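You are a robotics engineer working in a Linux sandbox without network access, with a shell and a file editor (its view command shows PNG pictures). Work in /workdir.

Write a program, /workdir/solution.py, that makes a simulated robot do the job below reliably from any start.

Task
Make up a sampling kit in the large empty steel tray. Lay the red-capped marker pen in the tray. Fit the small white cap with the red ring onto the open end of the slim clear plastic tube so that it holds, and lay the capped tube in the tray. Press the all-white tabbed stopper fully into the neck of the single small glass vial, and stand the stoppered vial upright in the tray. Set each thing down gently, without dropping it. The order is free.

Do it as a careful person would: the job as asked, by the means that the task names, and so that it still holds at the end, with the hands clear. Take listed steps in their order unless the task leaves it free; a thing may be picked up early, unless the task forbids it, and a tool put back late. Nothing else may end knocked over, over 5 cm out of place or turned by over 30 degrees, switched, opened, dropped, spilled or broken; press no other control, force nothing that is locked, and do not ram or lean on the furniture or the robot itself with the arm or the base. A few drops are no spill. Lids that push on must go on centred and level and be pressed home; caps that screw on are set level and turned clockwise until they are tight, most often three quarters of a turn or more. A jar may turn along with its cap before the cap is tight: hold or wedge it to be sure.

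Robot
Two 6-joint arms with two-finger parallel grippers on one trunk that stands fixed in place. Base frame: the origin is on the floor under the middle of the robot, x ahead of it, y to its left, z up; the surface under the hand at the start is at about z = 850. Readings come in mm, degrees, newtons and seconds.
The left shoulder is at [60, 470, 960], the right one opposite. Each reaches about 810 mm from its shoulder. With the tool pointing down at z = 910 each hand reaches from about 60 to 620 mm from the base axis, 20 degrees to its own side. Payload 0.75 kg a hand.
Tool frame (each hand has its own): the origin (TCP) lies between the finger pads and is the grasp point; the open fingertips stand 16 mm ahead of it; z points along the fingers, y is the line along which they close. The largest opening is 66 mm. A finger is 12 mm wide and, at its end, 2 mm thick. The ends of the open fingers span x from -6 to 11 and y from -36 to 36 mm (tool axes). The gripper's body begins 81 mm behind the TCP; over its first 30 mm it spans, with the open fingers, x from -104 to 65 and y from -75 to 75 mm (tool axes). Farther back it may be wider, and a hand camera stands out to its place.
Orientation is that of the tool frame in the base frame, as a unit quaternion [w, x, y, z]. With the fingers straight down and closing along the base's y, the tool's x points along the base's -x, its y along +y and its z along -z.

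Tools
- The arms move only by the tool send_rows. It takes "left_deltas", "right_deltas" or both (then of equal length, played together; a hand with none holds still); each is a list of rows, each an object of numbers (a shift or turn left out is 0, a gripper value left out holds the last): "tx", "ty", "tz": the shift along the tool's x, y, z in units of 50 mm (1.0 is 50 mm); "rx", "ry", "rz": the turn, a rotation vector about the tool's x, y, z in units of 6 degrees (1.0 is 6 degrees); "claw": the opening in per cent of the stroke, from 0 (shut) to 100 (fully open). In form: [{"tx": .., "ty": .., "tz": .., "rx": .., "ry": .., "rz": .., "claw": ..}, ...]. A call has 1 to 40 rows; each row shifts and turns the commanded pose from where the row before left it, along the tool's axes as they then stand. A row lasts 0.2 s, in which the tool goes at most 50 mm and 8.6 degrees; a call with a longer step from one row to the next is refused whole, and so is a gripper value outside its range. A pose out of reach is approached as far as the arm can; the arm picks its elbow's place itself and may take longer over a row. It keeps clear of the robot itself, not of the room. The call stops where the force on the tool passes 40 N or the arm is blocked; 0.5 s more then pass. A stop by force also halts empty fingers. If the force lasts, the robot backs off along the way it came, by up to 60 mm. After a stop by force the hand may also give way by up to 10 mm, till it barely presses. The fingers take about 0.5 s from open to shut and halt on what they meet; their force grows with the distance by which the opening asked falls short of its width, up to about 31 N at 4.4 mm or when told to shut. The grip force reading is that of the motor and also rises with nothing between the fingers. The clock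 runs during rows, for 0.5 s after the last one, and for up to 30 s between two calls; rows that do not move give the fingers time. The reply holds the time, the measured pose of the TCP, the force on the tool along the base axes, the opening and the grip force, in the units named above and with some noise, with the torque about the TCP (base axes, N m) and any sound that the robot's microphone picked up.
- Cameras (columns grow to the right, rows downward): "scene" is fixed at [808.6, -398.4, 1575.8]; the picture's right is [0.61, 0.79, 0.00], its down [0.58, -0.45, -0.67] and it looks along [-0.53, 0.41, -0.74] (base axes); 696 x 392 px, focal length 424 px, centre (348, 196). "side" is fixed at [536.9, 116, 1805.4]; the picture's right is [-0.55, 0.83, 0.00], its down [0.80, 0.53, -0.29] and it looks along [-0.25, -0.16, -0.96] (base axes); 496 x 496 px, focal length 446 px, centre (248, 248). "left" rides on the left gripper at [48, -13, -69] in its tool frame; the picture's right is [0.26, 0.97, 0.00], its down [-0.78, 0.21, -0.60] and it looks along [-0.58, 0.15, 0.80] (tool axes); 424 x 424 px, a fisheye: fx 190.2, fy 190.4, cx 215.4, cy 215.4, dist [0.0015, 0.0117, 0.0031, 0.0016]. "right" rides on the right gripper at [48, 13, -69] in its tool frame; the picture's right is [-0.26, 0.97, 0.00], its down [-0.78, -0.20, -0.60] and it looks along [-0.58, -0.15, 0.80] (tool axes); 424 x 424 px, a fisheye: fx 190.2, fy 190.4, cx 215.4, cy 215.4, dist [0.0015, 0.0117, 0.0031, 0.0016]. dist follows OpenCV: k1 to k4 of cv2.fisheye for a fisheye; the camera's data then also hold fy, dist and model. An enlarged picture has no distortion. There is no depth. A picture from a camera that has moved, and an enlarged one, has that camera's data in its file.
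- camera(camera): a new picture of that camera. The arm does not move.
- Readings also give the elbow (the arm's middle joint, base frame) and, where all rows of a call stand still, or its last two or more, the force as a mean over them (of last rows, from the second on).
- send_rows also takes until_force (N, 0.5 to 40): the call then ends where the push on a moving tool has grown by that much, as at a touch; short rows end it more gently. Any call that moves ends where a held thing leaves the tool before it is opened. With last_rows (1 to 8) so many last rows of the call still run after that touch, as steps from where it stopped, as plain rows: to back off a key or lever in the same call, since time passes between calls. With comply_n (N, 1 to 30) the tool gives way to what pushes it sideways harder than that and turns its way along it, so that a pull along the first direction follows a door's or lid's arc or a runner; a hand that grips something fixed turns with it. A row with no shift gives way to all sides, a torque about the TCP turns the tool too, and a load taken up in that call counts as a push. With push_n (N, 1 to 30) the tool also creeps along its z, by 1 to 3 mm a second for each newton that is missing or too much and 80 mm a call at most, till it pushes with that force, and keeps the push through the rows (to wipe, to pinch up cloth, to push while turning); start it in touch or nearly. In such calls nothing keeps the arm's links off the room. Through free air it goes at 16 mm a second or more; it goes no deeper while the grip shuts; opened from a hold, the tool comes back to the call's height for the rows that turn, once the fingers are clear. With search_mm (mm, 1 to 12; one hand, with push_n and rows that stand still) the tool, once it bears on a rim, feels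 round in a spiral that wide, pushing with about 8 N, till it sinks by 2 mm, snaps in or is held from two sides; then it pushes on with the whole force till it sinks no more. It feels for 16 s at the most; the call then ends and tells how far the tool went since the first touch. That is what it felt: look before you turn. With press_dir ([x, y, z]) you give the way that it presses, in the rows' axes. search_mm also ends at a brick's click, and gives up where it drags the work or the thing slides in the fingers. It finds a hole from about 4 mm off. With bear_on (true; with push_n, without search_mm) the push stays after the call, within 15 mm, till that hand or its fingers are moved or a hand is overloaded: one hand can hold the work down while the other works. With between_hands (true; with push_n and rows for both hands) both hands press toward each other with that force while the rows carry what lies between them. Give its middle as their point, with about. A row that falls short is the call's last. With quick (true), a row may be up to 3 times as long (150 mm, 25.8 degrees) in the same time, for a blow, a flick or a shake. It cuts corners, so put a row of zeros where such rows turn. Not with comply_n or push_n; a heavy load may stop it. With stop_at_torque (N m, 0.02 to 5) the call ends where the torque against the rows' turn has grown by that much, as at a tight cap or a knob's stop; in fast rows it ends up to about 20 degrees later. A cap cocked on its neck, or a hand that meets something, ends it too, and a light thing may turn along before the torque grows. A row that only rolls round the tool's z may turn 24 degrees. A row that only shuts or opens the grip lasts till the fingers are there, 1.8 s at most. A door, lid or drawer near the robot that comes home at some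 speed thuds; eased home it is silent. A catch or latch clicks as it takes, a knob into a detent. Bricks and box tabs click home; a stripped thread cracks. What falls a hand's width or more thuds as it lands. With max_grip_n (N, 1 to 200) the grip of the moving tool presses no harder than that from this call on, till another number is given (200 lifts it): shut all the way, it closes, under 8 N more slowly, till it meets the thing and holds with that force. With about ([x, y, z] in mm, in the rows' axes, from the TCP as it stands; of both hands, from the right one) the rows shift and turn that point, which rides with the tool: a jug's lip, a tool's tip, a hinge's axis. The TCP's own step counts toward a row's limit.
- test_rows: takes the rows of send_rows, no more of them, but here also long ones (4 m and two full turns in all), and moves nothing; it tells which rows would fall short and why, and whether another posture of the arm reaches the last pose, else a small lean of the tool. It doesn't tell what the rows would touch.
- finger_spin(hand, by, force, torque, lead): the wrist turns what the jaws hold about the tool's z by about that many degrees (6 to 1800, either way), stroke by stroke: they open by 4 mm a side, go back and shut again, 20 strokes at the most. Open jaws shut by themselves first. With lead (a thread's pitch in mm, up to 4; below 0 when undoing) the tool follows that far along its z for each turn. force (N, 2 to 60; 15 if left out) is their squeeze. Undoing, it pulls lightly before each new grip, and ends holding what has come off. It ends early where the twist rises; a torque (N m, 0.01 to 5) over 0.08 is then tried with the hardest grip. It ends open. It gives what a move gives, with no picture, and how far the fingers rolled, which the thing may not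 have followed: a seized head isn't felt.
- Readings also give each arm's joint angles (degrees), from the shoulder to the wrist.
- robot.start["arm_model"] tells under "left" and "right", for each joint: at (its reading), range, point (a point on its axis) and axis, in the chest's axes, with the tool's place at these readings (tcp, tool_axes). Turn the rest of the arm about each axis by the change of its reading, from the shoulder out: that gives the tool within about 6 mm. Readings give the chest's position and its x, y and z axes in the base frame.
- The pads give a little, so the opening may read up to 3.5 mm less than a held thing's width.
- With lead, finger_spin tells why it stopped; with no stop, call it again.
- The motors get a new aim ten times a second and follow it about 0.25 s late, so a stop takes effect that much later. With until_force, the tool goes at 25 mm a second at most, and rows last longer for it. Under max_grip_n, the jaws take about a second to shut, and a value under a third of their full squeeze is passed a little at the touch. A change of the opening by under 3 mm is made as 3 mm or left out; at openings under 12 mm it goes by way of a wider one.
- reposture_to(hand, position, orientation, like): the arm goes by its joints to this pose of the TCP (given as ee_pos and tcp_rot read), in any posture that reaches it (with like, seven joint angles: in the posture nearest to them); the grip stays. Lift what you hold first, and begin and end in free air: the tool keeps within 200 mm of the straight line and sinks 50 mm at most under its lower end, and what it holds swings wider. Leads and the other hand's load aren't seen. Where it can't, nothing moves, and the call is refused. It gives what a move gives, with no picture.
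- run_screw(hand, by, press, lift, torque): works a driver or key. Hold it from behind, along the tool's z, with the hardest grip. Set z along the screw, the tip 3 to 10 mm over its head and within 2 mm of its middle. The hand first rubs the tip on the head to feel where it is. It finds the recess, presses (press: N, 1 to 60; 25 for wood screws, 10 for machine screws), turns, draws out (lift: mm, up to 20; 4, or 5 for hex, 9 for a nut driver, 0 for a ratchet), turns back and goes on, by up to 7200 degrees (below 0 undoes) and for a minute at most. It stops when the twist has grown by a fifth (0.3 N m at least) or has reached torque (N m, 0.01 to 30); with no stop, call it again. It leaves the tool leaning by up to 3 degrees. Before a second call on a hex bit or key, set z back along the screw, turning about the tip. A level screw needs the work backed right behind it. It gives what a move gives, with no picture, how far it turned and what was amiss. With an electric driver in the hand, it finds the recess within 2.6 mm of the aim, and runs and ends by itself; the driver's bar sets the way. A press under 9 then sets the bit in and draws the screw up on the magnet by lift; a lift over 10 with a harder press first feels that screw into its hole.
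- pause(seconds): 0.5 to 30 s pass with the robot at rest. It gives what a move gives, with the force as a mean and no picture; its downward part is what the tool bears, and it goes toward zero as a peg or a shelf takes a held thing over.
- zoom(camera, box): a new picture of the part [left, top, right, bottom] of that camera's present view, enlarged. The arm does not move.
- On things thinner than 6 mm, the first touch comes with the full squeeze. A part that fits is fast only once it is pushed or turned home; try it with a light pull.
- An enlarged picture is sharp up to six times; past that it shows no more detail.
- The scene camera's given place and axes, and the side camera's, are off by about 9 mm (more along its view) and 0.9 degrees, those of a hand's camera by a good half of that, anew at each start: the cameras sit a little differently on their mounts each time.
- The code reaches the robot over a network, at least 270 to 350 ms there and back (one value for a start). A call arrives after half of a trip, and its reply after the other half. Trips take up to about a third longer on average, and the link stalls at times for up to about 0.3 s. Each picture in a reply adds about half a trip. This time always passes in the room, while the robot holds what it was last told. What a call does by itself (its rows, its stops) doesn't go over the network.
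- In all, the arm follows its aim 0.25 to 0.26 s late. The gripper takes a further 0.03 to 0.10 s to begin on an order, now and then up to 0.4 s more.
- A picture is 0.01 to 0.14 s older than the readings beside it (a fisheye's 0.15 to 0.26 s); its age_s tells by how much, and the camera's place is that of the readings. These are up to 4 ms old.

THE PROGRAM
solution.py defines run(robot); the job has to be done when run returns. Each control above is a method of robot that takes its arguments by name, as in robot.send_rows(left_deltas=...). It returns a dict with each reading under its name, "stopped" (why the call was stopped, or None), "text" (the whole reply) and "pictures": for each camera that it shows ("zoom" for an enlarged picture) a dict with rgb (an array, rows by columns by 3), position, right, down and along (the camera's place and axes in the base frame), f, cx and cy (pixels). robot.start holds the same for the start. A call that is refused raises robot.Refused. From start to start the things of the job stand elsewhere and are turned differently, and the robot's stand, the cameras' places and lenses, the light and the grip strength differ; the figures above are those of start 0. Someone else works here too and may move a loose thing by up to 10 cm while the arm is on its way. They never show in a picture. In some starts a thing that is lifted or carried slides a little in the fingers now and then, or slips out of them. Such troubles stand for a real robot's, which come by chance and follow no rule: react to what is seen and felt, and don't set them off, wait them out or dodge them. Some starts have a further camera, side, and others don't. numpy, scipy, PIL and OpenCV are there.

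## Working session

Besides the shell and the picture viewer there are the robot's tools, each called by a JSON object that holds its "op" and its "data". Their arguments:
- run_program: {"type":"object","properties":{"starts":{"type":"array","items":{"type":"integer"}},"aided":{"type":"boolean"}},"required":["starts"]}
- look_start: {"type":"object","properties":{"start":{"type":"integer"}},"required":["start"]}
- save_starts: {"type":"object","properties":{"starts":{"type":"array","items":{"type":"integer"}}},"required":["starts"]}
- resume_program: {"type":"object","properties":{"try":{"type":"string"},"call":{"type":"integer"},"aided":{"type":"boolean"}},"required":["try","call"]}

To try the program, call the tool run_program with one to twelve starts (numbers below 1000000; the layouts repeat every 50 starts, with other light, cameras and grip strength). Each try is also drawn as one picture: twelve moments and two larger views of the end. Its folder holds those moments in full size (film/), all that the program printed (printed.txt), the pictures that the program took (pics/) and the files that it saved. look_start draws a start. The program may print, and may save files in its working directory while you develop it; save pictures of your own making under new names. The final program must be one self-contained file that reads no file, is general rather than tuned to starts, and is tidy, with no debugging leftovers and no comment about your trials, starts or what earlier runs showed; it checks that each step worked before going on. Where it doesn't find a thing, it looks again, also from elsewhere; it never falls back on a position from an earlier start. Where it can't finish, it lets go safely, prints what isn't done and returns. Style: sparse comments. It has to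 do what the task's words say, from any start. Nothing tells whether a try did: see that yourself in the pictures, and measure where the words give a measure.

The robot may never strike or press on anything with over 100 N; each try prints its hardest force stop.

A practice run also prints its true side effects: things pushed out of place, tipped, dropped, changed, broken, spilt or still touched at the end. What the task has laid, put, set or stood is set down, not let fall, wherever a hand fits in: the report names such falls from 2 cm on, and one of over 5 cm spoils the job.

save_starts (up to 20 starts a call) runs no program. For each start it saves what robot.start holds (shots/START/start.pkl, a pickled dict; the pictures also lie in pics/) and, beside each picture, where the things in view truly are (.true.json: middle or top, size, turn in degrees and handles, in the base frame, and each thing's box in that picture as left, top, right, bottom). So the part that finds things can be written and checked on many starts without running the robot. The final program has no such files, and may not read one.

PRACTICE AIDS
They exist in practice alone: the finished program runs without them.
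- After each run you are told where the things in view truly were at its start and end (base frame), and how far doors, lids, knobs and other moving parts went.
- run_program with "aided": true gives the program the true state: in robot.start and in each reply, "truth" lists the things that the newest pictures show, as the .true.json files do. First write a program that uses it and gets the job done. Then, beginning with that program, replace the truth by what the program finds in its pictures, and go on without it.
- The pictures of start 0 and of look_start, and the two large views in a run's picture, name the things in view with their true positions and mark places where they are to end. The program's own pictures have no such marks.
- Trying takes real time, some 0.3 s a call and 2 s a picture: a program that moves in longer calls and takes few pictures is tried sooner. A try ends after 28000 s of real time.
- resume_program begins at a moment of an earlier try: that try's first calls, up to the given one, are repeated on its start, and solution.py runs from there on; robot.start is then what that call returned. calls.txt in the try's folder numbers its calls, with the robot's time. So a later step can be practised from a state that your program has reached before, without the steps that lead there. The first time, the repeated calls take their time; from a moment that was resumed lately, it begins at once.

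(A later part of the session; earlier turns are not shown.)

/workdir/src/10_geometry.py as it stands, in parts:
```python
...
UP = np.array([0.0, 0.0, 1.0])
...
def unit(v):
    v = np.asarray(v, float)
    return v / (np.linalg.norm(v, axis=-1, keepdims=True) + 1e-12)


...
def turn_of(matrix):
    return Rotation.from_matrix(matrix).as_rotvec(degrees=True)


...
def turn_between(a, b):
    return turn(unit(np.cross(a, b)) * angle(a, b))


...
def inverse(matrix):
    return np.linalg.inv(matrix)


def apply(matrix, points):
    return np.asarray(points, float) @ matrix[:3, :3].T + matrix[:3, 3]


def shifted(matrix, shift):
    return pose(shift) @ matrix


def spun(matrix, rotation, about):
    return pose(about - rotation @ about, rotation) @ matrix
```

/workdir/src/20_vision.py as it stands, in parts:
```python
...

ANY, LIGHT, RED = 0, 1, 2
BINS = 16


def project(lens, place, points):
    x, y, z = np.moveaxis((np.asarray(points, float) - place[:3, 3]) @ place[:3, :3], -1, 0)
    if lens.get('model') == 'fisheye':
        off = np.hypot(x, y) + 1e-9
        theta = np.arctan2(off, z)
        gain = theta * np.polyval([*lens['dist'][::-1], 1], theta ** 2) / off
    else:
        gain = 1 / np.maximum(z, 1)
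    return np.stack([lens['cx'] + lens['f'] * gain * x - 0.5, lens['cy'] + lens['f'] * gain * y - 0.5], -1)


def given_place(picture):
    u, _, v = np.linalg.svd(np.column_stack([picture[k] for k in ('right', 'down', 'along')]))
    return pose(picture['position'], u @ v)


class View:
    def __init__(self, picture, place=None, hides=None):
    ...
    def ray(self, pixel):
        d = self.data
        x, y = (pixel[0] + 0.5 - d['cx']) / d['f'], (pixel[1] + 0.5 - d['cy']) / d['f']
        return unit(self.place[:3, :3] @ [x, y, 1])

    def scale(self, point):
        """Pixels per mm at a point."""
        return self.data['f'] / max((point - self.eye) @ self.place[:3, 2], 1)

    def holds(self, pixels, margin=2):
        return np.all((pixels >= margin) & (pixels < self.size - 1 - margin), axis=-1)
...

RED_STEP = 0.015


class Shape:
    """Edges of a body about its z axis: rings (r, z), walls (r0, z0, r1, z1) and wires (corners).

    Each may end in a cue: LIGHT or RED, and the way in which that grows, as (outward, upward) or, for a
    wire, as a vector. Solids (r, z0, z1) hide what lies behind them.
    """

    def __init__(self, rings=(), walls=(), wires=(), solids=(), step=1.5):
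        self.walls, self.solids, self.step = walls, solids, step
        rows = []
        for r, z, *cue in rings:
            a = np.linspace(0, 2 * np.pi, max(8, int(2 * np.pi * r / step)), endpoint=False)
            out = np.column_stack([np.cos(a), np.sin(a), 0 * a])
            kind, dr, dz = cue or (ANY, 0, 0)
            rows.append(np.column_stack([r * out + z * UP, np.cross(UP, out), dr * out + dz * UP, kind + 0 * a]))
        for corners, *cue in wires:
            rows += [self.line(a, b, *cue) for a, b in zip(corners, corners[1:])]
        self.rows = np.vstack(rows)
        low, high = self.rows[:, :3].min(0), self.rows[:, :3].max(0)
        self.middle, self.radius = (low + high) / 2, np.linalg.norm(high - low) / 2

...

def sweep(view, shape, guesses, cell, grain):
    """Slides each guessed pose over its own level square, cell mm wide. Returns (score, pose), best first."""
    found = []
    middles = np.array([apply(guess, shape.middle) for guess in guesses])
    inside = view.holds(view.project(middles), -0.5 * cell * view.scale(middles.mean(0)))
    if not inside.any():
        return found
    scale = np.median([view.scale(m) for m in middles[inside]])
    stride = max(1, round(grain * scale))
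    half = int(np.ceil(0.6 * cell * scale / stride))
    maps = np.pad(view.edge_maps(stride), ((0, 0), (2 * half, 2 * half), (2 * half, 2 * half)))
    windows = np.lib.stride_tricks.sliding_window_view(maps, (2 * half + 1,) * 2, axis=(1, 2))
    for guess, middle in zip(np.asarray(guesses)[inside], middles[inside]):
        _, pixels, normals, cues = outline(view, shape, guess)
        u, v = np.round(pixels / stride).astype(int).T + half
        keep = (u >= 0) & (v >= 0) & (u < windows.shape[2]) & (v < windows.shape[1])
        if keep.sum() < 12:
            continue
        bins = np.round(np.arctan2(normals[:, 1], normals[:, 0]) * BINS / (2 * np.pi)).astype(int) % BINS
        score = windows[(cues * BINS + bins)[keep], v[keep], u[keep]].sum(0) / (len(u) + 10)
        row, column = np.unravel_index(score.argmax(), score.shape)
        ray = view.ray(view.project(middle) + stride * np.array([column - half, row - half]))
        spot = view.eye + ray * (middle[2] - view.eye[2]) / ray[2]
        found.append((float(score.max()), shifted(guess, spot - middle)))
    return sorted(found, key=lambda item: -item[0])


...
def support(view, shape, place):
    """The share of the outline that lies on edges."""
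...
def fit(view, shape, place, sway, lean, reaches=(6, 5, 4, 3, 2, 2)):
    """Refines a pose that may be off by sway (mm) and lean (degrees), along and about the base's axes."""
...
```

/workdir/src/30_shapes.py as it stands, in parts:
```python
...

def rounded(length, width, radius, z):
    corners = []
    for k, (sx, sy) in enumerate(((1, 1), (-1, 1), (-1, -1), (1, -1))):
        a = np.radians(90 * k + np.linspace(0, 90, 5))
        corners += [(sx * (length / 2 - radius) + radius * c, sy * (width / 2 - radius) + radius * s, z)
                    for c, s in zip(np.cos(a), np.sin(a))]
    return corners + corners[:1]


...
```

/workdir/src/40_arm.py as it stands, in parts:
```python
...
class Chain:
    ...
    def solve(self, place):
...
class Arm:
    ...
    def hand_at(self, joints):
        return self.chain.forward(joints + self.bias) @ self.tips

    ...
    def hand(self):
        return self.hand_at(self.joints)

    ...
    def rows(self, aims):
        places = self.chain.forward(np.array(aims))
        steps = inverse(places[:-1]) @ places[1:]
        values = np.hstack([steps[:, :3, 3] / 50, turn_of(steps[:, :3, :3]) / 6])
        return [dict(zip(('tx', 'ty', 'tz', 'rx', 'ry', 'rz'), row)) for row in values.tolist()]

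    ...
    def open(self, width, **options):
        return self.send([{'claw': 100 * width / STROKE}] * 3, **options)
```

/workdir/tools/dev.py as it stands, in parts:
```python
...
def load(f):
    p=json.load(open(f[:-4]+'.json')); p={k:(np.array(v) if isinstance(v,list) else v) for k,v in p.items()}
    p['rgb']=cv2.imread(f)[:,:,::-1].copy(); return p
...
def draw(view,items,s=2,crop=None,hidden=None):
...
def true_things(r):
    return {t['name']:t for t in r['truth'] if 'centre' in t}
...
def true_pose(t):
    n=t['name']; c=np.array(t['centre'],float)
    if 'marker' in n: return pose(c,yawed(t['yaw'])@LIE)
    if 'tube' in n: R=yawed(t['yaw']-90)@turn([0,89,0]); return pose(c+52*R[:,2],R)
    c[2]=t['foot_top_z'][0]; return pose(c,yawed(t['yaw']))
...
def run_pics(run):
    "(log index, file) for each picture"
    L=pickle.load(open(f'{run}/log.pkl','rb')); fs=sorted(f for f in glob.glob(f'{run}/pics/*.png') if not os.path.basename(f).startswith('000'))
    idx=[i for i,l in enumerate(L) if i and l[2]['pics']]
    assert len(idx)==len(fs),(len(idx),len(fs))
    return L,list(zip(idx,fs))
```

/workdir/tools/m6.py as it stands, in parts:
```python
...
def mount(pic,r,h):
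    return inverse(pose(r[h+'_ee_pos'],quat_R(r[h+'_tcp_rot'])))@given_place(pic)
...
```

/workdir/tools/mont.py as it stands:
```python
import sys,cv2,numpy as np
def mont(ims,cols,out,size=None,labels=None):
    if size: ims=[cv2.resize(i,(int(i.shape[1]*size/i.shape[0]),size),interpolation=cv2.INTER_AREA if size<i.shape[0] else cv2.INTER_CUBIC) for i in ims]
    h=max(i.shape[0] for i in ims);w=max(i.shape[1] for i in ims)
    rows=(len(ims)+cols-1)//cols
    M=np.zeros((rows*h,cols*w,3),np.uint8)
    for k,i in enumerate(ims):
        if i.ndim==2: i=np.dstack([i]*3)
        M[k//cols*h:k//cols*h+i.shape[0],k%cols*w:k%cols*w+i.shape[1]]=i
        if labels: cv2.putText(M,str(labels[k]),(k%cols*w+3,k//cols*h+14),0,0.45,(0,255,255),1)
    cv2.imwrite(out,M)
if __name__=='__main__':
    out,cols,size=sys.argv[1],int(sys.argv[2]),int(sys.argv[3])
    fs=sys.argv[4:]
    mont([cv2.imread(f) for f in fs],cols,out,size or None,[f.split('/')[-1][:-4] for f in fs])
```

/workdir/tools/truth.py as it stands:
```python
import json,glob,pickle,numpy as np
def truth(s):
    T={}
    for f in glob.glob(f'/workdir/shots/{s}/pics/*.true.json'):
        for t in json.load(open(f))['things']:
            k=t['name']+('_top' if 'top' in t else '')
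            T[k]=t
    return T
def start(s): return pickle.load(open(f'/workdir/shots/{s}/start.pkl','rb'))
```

View /workdir/v/a.png

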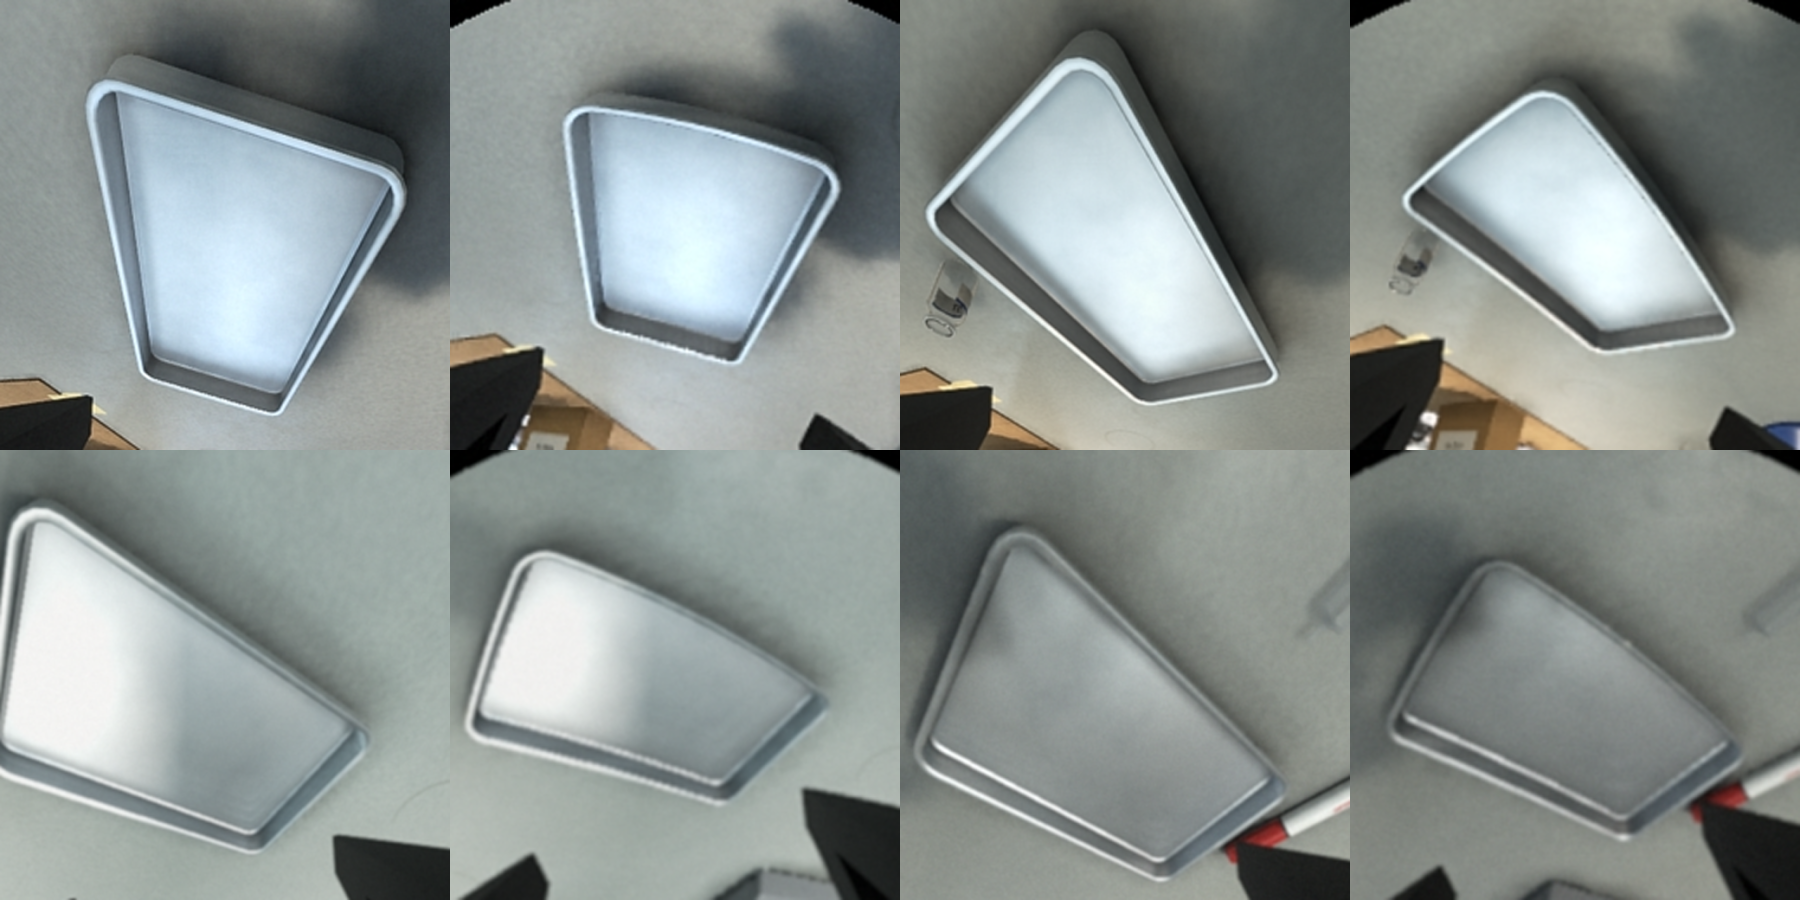

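```bash
cd /workdir && python3 - <<'EOF'
s=open('/workdir/src/20_vision.py').read()
s=s.replace('''ANY, LIGHT, RED = 0, 1, 2
BINS = 16
''','''ANY, LIGHT, RED = 0, 1, 2
BINS = 16
RED_STEP = 0.015
''').replace('''RED_STEP = 0.015


class Shape''','''class Shape''')
s=s.replace('''        x, y = (pixel[0] + 0.5 - d['cx']) / d['f'], (pixel[1] + 0.5 - d['cy']) / d['f']
        return unit(self.place[:3, :3] @ [x, y, 1])
''','''        x, y = (pixel[0] + 0.5 - d['cx']) / d['f'], (pixel[1] + 0.5 - d['cy']) / d['f']
        theta = off = np.hypot(x, y) + 1e-9
        if 'dist' not in d:
            return unit(self.place[:3, :3] @ [x, y, 1])
        for _ in range(4):
            theta = off / np.polyval([*d['dist'][::-1], 1], theta ** 2)
        return unit(self.place[:3, :3] @ [x, y, off / np.tan(theta)])
''')
s=s.replace("if lens.get('model') == 'fisheye':","if 'dist' in lens:")
s=s.replace('''        return self.data['f'] / max((point - self.eye) @ self.place[:3, 2], 1)
''','''        return self.data['f'] / np.linalg.norm(point - self.eye)
''')
s=s.replace('''    def __init__(self, rings=(), walls=(), wires=(), solids=(), step=1.5):
        self.walls, self.solids, self.step = walls, solids, step
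''','''    def __init__(self, rings=(), walls=(), wires=(), solids=(), balls=(), step=1.5):
        self.walls, self.solids, self.balls, self.step = walls, solids, np.array(balls, float), step
''')
s=s.replace('''def sweep(view, shape, guesses, cell, grain):
    """Slides each guessed pose over its own level square, cell mm wide. Returns (score, pose), best first."""''','''def sweep(view, shape, guesses, cell, grain, level=True):
    """Slides each guessed pose over its own square, cell mm wide. Returns (score, pose), best first."""''')
s=s.replace('''        spot = view.eye + ray * (middle[2] - view.eye[2]) / ray[2]
        found.append((float(score.max()), shifted(guess, spot - middle)))
''','''        if level:
            moved = shifted(guess, view.eye + ray * (middle[2] - view.eye[2]) / ray[2] - middle)
        else:
            moved = spun(guess, turn_between(middle - view.eye, ray), view.eye)
        found.append((float(score.max()), moved))
''')
open('/workdir/src/20_vision.py','w').write(s)

s=open('/workdir/src/30_shapes.py').read()
s=s[:s.index('def rounded')]+'''def rim(length, width, radius, z, inward):
    """The sides of a rounded rectangle, lighter on the inside or on the outside."""
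    corners = []
    for k, (sx, sy) in enumerate(((1, 1), (-1, 1), (-1, -1), (1, -1))):
        a = np.radians(90 * k + np.linspace(0, 90, 4))
        corners += [(sx * (length / 2 - radius) + radius * c, sy * (width / 2 - radius) + radius * s, z)
                    for c, s in zip(np.cos(a), np.sin(a))]
    return [([a, b], LIGHT, inward * unit(np.cross(UP, np.subtract(b, a))))
            for a, b in zip(corners, corners[1:] + corners[:1])]


def beads(radius, low, high):
    return [(0, 0, z, radius) for z in np.linspace(low, high, int((high - low) / 8) + 2)]


TRAY = Shape(
    wires=rim(206, 126, 15, 20.5, 1) + rim(197, 117, 10.5, 20.5, -1),
    balls=[(x, y, z, 3) for x, y in Shape(wires=rim(202, 122, 13, 0, 1), step=7).rows[:, :2] for z in (10, 19)], step=4)
MARKER = Shape(
    rings=[(8.5, -67.5, RED, 0, 1), (8.5, -59.2, RED, 0, -1), (9, 21.3, RED, 0, 1), (6.5, 67.5, RED, 0, -1)],
    walls=[(8.5, -67.5, 8.5, -59.2, RED, -1), (8.5, -59.2, 8.5, 18.5), (9, 21.3, 9, 62.5, RED, -1)],
    solids=[(8.5, -67.5, 21.3), (9, 21.3, 62.5), (6.5, 62.5, 67.5)], balls=beads(9, -60, 60), step=2.5)
TUBE = Shape(
    rings=[(10.5, -0.5), (7.9, 0), (8.6, -92.5)], walls=[(8.8, -92, 8.8, -2), (2, -104, 2.2, -95)],
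    balls=beads(9, -95, -5), step=2)
CAP = Shape(
    rings=[(7.3, 0.2), (8.1, 6.3), (9, 14.8, RED, 0, 1), (8.41, 23.3, RED, 0, -1), (8.4, 27), (2, 28, LIGHT, 1, 0)],
    walls=[(7.3, 0.5, 7.3, 6.3), (8.1, 6.3, 8.1, 14.8), (9, 14.8, 9, 22.8, RED, -1), (8.4, 23.3, 8.4, 27)],
    solids=[(7.3, 0, 6.3), (8.1, 6.3, 14.8), (9, 14.8, 22.8), (8.4, 22.8, 27)], balls=beads(9, 9, 20), step=1)
STOPPER = Shape(
    rings=[(6.3, 0.2), (10, 12.4), (9.85, 13.7, LIGHT, -1, 0), (3.7, 13.7)], walls=[(6.3, 0.5, 7, 12.4)],
    solids=[(6.3, 0, 12.4), (10, 12.4, 13.4), (9.85, 13.4, 13.7)], balls=beads(10, 10, 12), step=1)
VIAL = Shape(
    rings=[(12, 1), (10, 41.5), (10, 44.3), (8.5, 44.8, LIGHT, 1, 0), (7.5, 44.8, LIGHT, -1, 0)],
    walls=[(12, 2, 12, 32)], solids=[(12, 1, 32), (10, 41.5, 44.3)], balls=beads(12, 12, 35), step=1)


def finger_outline(width):
    wires = []
    for s in (-1, 1):
        y = s * width / 2
        a, b, c, d, e = (10.3, y + s * 12.7, -26), (4.95, y + s * 1.57, 0), (4.95, y, 0), (-4.95, y, 0), \\
            (-11.5, y + s * 1.72, -20)
        wires += [([a, b], LIGHT, (1, s, 0)), ([b, c], LIGHT, (0, 0, 1)), ([c, d], LIGHT, (0, -s, 0.3)),
                  ([d, e], LIGHT, (-1, -s, 0))]
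    return Shape(wires=wires, step=1)


def hand_balls(width):
    fingers = [(x, s * (width / 2 + 1.6 + 0.43 * back), -back, 0.5) for s in (-1, 1)
               for back in (0, 7, 15, 25, 37, 50, 65, 80) for x in (5 + 0.2 * back, -5 - 0.33 * min(back, 45))]
    body = [(0, y, -115, 24) for y in (-52, -26, 0, 26, 52)]
    return np.array(fingers + body + [(42, 0, -95, 24), (-82, 0, -122, 28), (-45, 0, -130, 22), (0, 0, -155, 45),
                                      (0, 0, -215, 42)])


def behind_fingers(points, eye, width):
    """Whether a finger, taken as a wedge, lies between the eye and each point, all in the hand's frame."""
    hidden = np.zeros(points.shape[:-1], bool)
    for s in (-1, 1):
        normals = np.array([(0, 0, 1), (0, -s, 0), (0, s, 0.43), (1, 0, 0.2), (-1, 0, 0.33)])
        limits = np.array([0, -width / 2, width / 2 + 1.6, 5, 5]) + 0.6
        room, rate = limits - normals @ eye, (points - eye) @ normals.T
        share = room / np.where(abs(rate) < 1e-9, 1e-9, rate)
        hidden |= np.where(rate < 0, share, 0).max(-1) < np.where(rate >= 0, share, 1).min(-1).clip(None, 1)
    return hidden


def placed(place, balls):
    """Balls (x, y, z, radius) as they lie for one pose or many."""
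    centres = balls[:, :3] @ np.swapaxes(place[..., :3, :3], -1, -2) + place[..., None, :3, 3]
    return np.concatenate([centres, np.broadcast_to(balls[:, 3:], centres.shape[:-1] + (1,))], -1)
'''
open('/workdir/src/30_shapes.py','w').write(s)
EOF
cat > tools/c1.py <<'EOF'
from dev import *
from scipy.optimize import least_squares
import truth
def sim_arm(L,h):
    class Rb: start=dict(L[0][2],pictures=L[0][2]['pics'])
    return Arm(Rb,h)
ims=[]
for s in (0,2,7,16):
    L,P=run_pics(f'runs/010_start{s}'); T=true_things(L[0][2]); tray=true_pose(T['steel instrument tray'])
    for h in('left','right'):
        a=sim_arm(L,h); rng=np.random.default_rng(0); out=[]
        for i,f in P:
            if L[i][3]==('tray',h) and L[i][0]=='camera':
                pic=load(f); q=a.chain.solve(given_place(pic)@inverse(a.nominal)); hand=a.hand_at(q)
                v=View(pic,hand@a.mount,lambda p:behind_fingers(apply(inverse(hand),p),a.mount[:3,3],66))
                t0=time.time()
                G=[v.place@inverse(a.hand_at(q+rng.normal(0,[2,2,2,3,2,3]))@a.mount)@tray for _ in range(60)]
                c=sweep(v,TRAY,G,50,2,False)
                F=[fit(v,TRAY,p,20,8,(5,4,3,3,2,2,1.5)) for _,p in c[:5]]; S=[support(v,TRAY,p) for p in F]
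                k=np.argmax(S); print(s,h,round(c[0][0],2),np.round(S,2),F[k][:3,3]-tray[:3,3],turn_of(F[k][:3,:3]@tray[:3,:3].T),round(time.time()-t0,1))
                ims.append(draw(v,[(TRAY,F[k])],2,0.2))
mont(ims,8,'v/a.png',240)
EOF
python3 tools/c1.py
```

```text
0 left 0.43 [0.88 0.88 0.88 0.88 0.69] [ 2.11  4.15 -1.52] [ 3.83 -2.82 -3.98] 0.3
0 left 0.26 [0.56 0.56 0.56 0.56 0.56] [ -9.3    6.5  -21.27] [ 4.19 -2.63 -3.06] 0.3
0 left 0.22 [0.53 0.52 0.42 0.39 0.43] [ 5.6  -7.73 20.58] [ 3.91 -3.59 -3.13] 0.4
0 left 0.28 [0.72 0.72 0.72 0.72 0.72] [ -8.86   8.51 -25.57] [ 3.59 -2.1  -3.54] 0.3
0 left 0.22 [0.65 0.57 0.57 0.56 0.57] [ 15.71 -12.6   -5.96] [ 3.06 -4.23 -3.82] 0.3
0 left 0.19 [0.49 0.51 0.61 0.61 0.61] [ -1.84  13.14 -21.47] [ 4.69 -2.07 -8.06] 0.3
0 right 0.2 [0.6  0.4  0.43 0.4  0.4 ] [-15.86   9.98   0.39] [ 7.28  5.32 -9.06] 0.3
0 right 0.14 [0.36 0.39 0.57 0.4  0.4 ] [-23.22   6.7  -32.58] [ 7.66  6.16 -7.61] 0.3
0 right 0.12 [0.33 0.33 0.42 0.32 0.26] [20.81 27.58 30.75] [  7.98   1.21 -11.42] 0.3
0 right 0.2 [0.44 0.44 0.42 0.37 0.42] [1.12 2.16 7.41] [ 5.94 12.07 -4.65] 0.3
0 right 0.12 [0.38 0.49 0.34 0.38 0.38] [ 7.74 -6.23 -4.81] [ 6.23 11.47 -6.62] 0.3
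0 right 0.09 [0.45 0.52 0.34 0.43 0.29] [ 32.25 -10.85  31.83] [  7.45   3.91 -11.35] 0.3
2 left 0.32 [0.8  0.8  0.65 0.8  0.8 ] [ 0.23  7.4  -4.9 ] [ 1.08 -2.08 -0.86] 0.3
2 left 0.51 [0.91 0.91 0.91 0.91 0.91] [-2.18  7.8  -4.53] [ 1.54 -1.37 -1.34] 0.3
2 left 0.42 [0.77 0.77 0.77 0.77 0.77] [ 0.22  7.3  -3.19] [ 1.65 -1.81 -0.93] 0.3
2 left 0.39 [0.77 0.77 0.77 0.77 0.69] [ 0.33  6.98 -2.92] [ 1.62 -1.69 -1.03] 0.3
2 left 0.4 [0.78 0.78 0.78 0.78 0.78] [ 0.24  6.51 -3.37] [ 1.62 -1.87 -0.93] 0.3
2 left 0.42 [0.77 0.77 0.77 0.77 0.77] [ 0.28  7.09 -3.08] [ 1.64 -1.78 -0.95] 0.3
2 right 0.37 [0.83 0.83 0.83 0.83 0.77] [-0.67 -6.46 -4.77] [-2.07  1.53  0.92] 0.3
2 right 0.31 [0.69 0.69 0.69 0.69 0.69] [  9.05 -10.52   6.04] [-2.2  -0.35 -0.7 ] 0.3
2 right 0.22 [0.58 0.58 0.54 0.39 0.49] [-9.71  1.97  0.93] [-0.41  0.9   3.06] 0.3
2 right 0.24 [0.71 0.71 0.71 0.7  0.71] [-2.48 -5.21 -8.54] [-2.29  1.56  1.19] 0.2
2 right 0.27 [0.8  0.72 0.67 0.63 0.8 ] [ 1.67 -6.9  -7.6 ] [-1.7   0.77  0.9 ] 0.3
2 right 0.22 [0.76 0.76 0.6  0.63 0.76] [-5.61  1.75 -0.88] [0.32 0.86 2.07] 0.3
7 left 0.38 [0.8  0.81 0.8  0.8  0.8 ] [-0.01 -7.9   3.67] [-1.39 -1.14  0.57] 0.3
7 left 0.28 [0.64 0.64 0.64 0.64 0.64] [ 1.71  0.65 -2.14] [1.27 0.41 1.14] 0.3
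7 left 0.27 [0.69 0.69 0.69 0.56 0.43] [ -5.6  -10.96   1.35] [-2.26  0.16 -1.04] 0.3
7 left 0.29 [0.71 0.61 0.63 0.63 0.63] [ 4.05 -7.17 -1.63] [1.04 0.11 1.19] 0.4
7 left 0.29 [0.77 0.62 0.61 0.6  0.57] [-4.32 -9.97 -1.39] [-2.25 -0.97 -0.7 ] 0.3
7 left 0.2 [0.6  0.6  0.6  0.48 0.44] [ 2.29 -1.85 -1.58] [ 0.91 -0.02  0.8 ] 0.3
7 right 0.36 [0.69 0.69 0.69 0.69 0.69] [  1.49 -17.15  -7.02] [-3.87  1.07 -0.13] 0.3
7 right 0.27 [0.6 0.6 0.6 0.6 0.6] [14.9  -9.53 12.82] [-1.66 -2.11 -1.05] 0.3
7 right 0.24 [0.58 0.55 0.55 0.55 0.55] [-14.13  -2.21  -4.57] [-2.08  2.34  2.8 ] 0.3
7 right 0.4 [0.9  0.9  0.9  0.58 0.58] [  1.15 -17.5   -1.96] [-3.21  0.03 -0.41] 0.3
7 right 0.44 [0.93 0.93 0.72 0.7  0.64] [  3.29 -18.21  -0.77] [-3.59 -0.24 -0.72] 0.3
7 right 0.32 [0.67 0.67 0.67 0.67 0.66] [ -2.77 -10.98 -11.95] [-3.64  1.08  0.37] 0.3
16 left 0.4 [0.87 0.87 0.87 0.87 0.75] [-3.6   5.6   5.92] [-1.29 -0.64 -1.62] 0.3
16 left 0.25 [0.59 0.59 0.59 0.59 0.59] [ 7.75  6.44 10.52] [-1.27 -1.05 -0.96] 0.3
16 left 0.21 [0.65 0.65 0.65 0.64 0.65] [-13.1    7.84  -2.01] [ 1.2   1.47 -0.37] 0.3
16 left 0.3 [0.81 0.81 0.81 0.61 0.81] [1.65 4.17 7.18] [-0.5  -1.66 -1.02] 0.3
16 left 0.22 [0.73 0.87 0.87 0.87 0.87] [-6.12  5.53  3.32] [-0.74 -0.96 -1.14] 0.4
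16 left 0.19 [0.58 0.61 0.61 0.71 0.69] [-3.47  4.81  3.29] [-0.07  0.42 -1.28] 0.3
16 right 0.31 [0.69 0.69 0.69 0.71 0.69] [  8.54   5.28 -23.31] [ 1.86  2.8  -2.06] 0.3
16 right 0.23 [0.59 0.59 0.55 0.55 0.59] [4.08 1.16 3.08] [-1.3   1.87 -2.21] 0.3
16 right 0.22 [0.57 0.52 0.51 0.57 0.57] [-1.75  0.28 -1.08] [ 1.96  1.18 -0.82] 0.3
16 right 0.25 [0.62 0.52 0.63 0.56 0.62] [-0.98  5.42  5.81] [ 1.24  1.1  -1.97] 0.3
16 right 0.26 [0.66 0.66 0.66 0.66 0.58] [ 0.3  -1.74  3.11] [ 0.85  1.65 -1.63] 0.3
16 right 0.42 [0.93 0.89 0.75 0.71 0.93] [ 2.85 -0.14  1.4 ] [ 0.36  0.34 -2.23] 0.3
```

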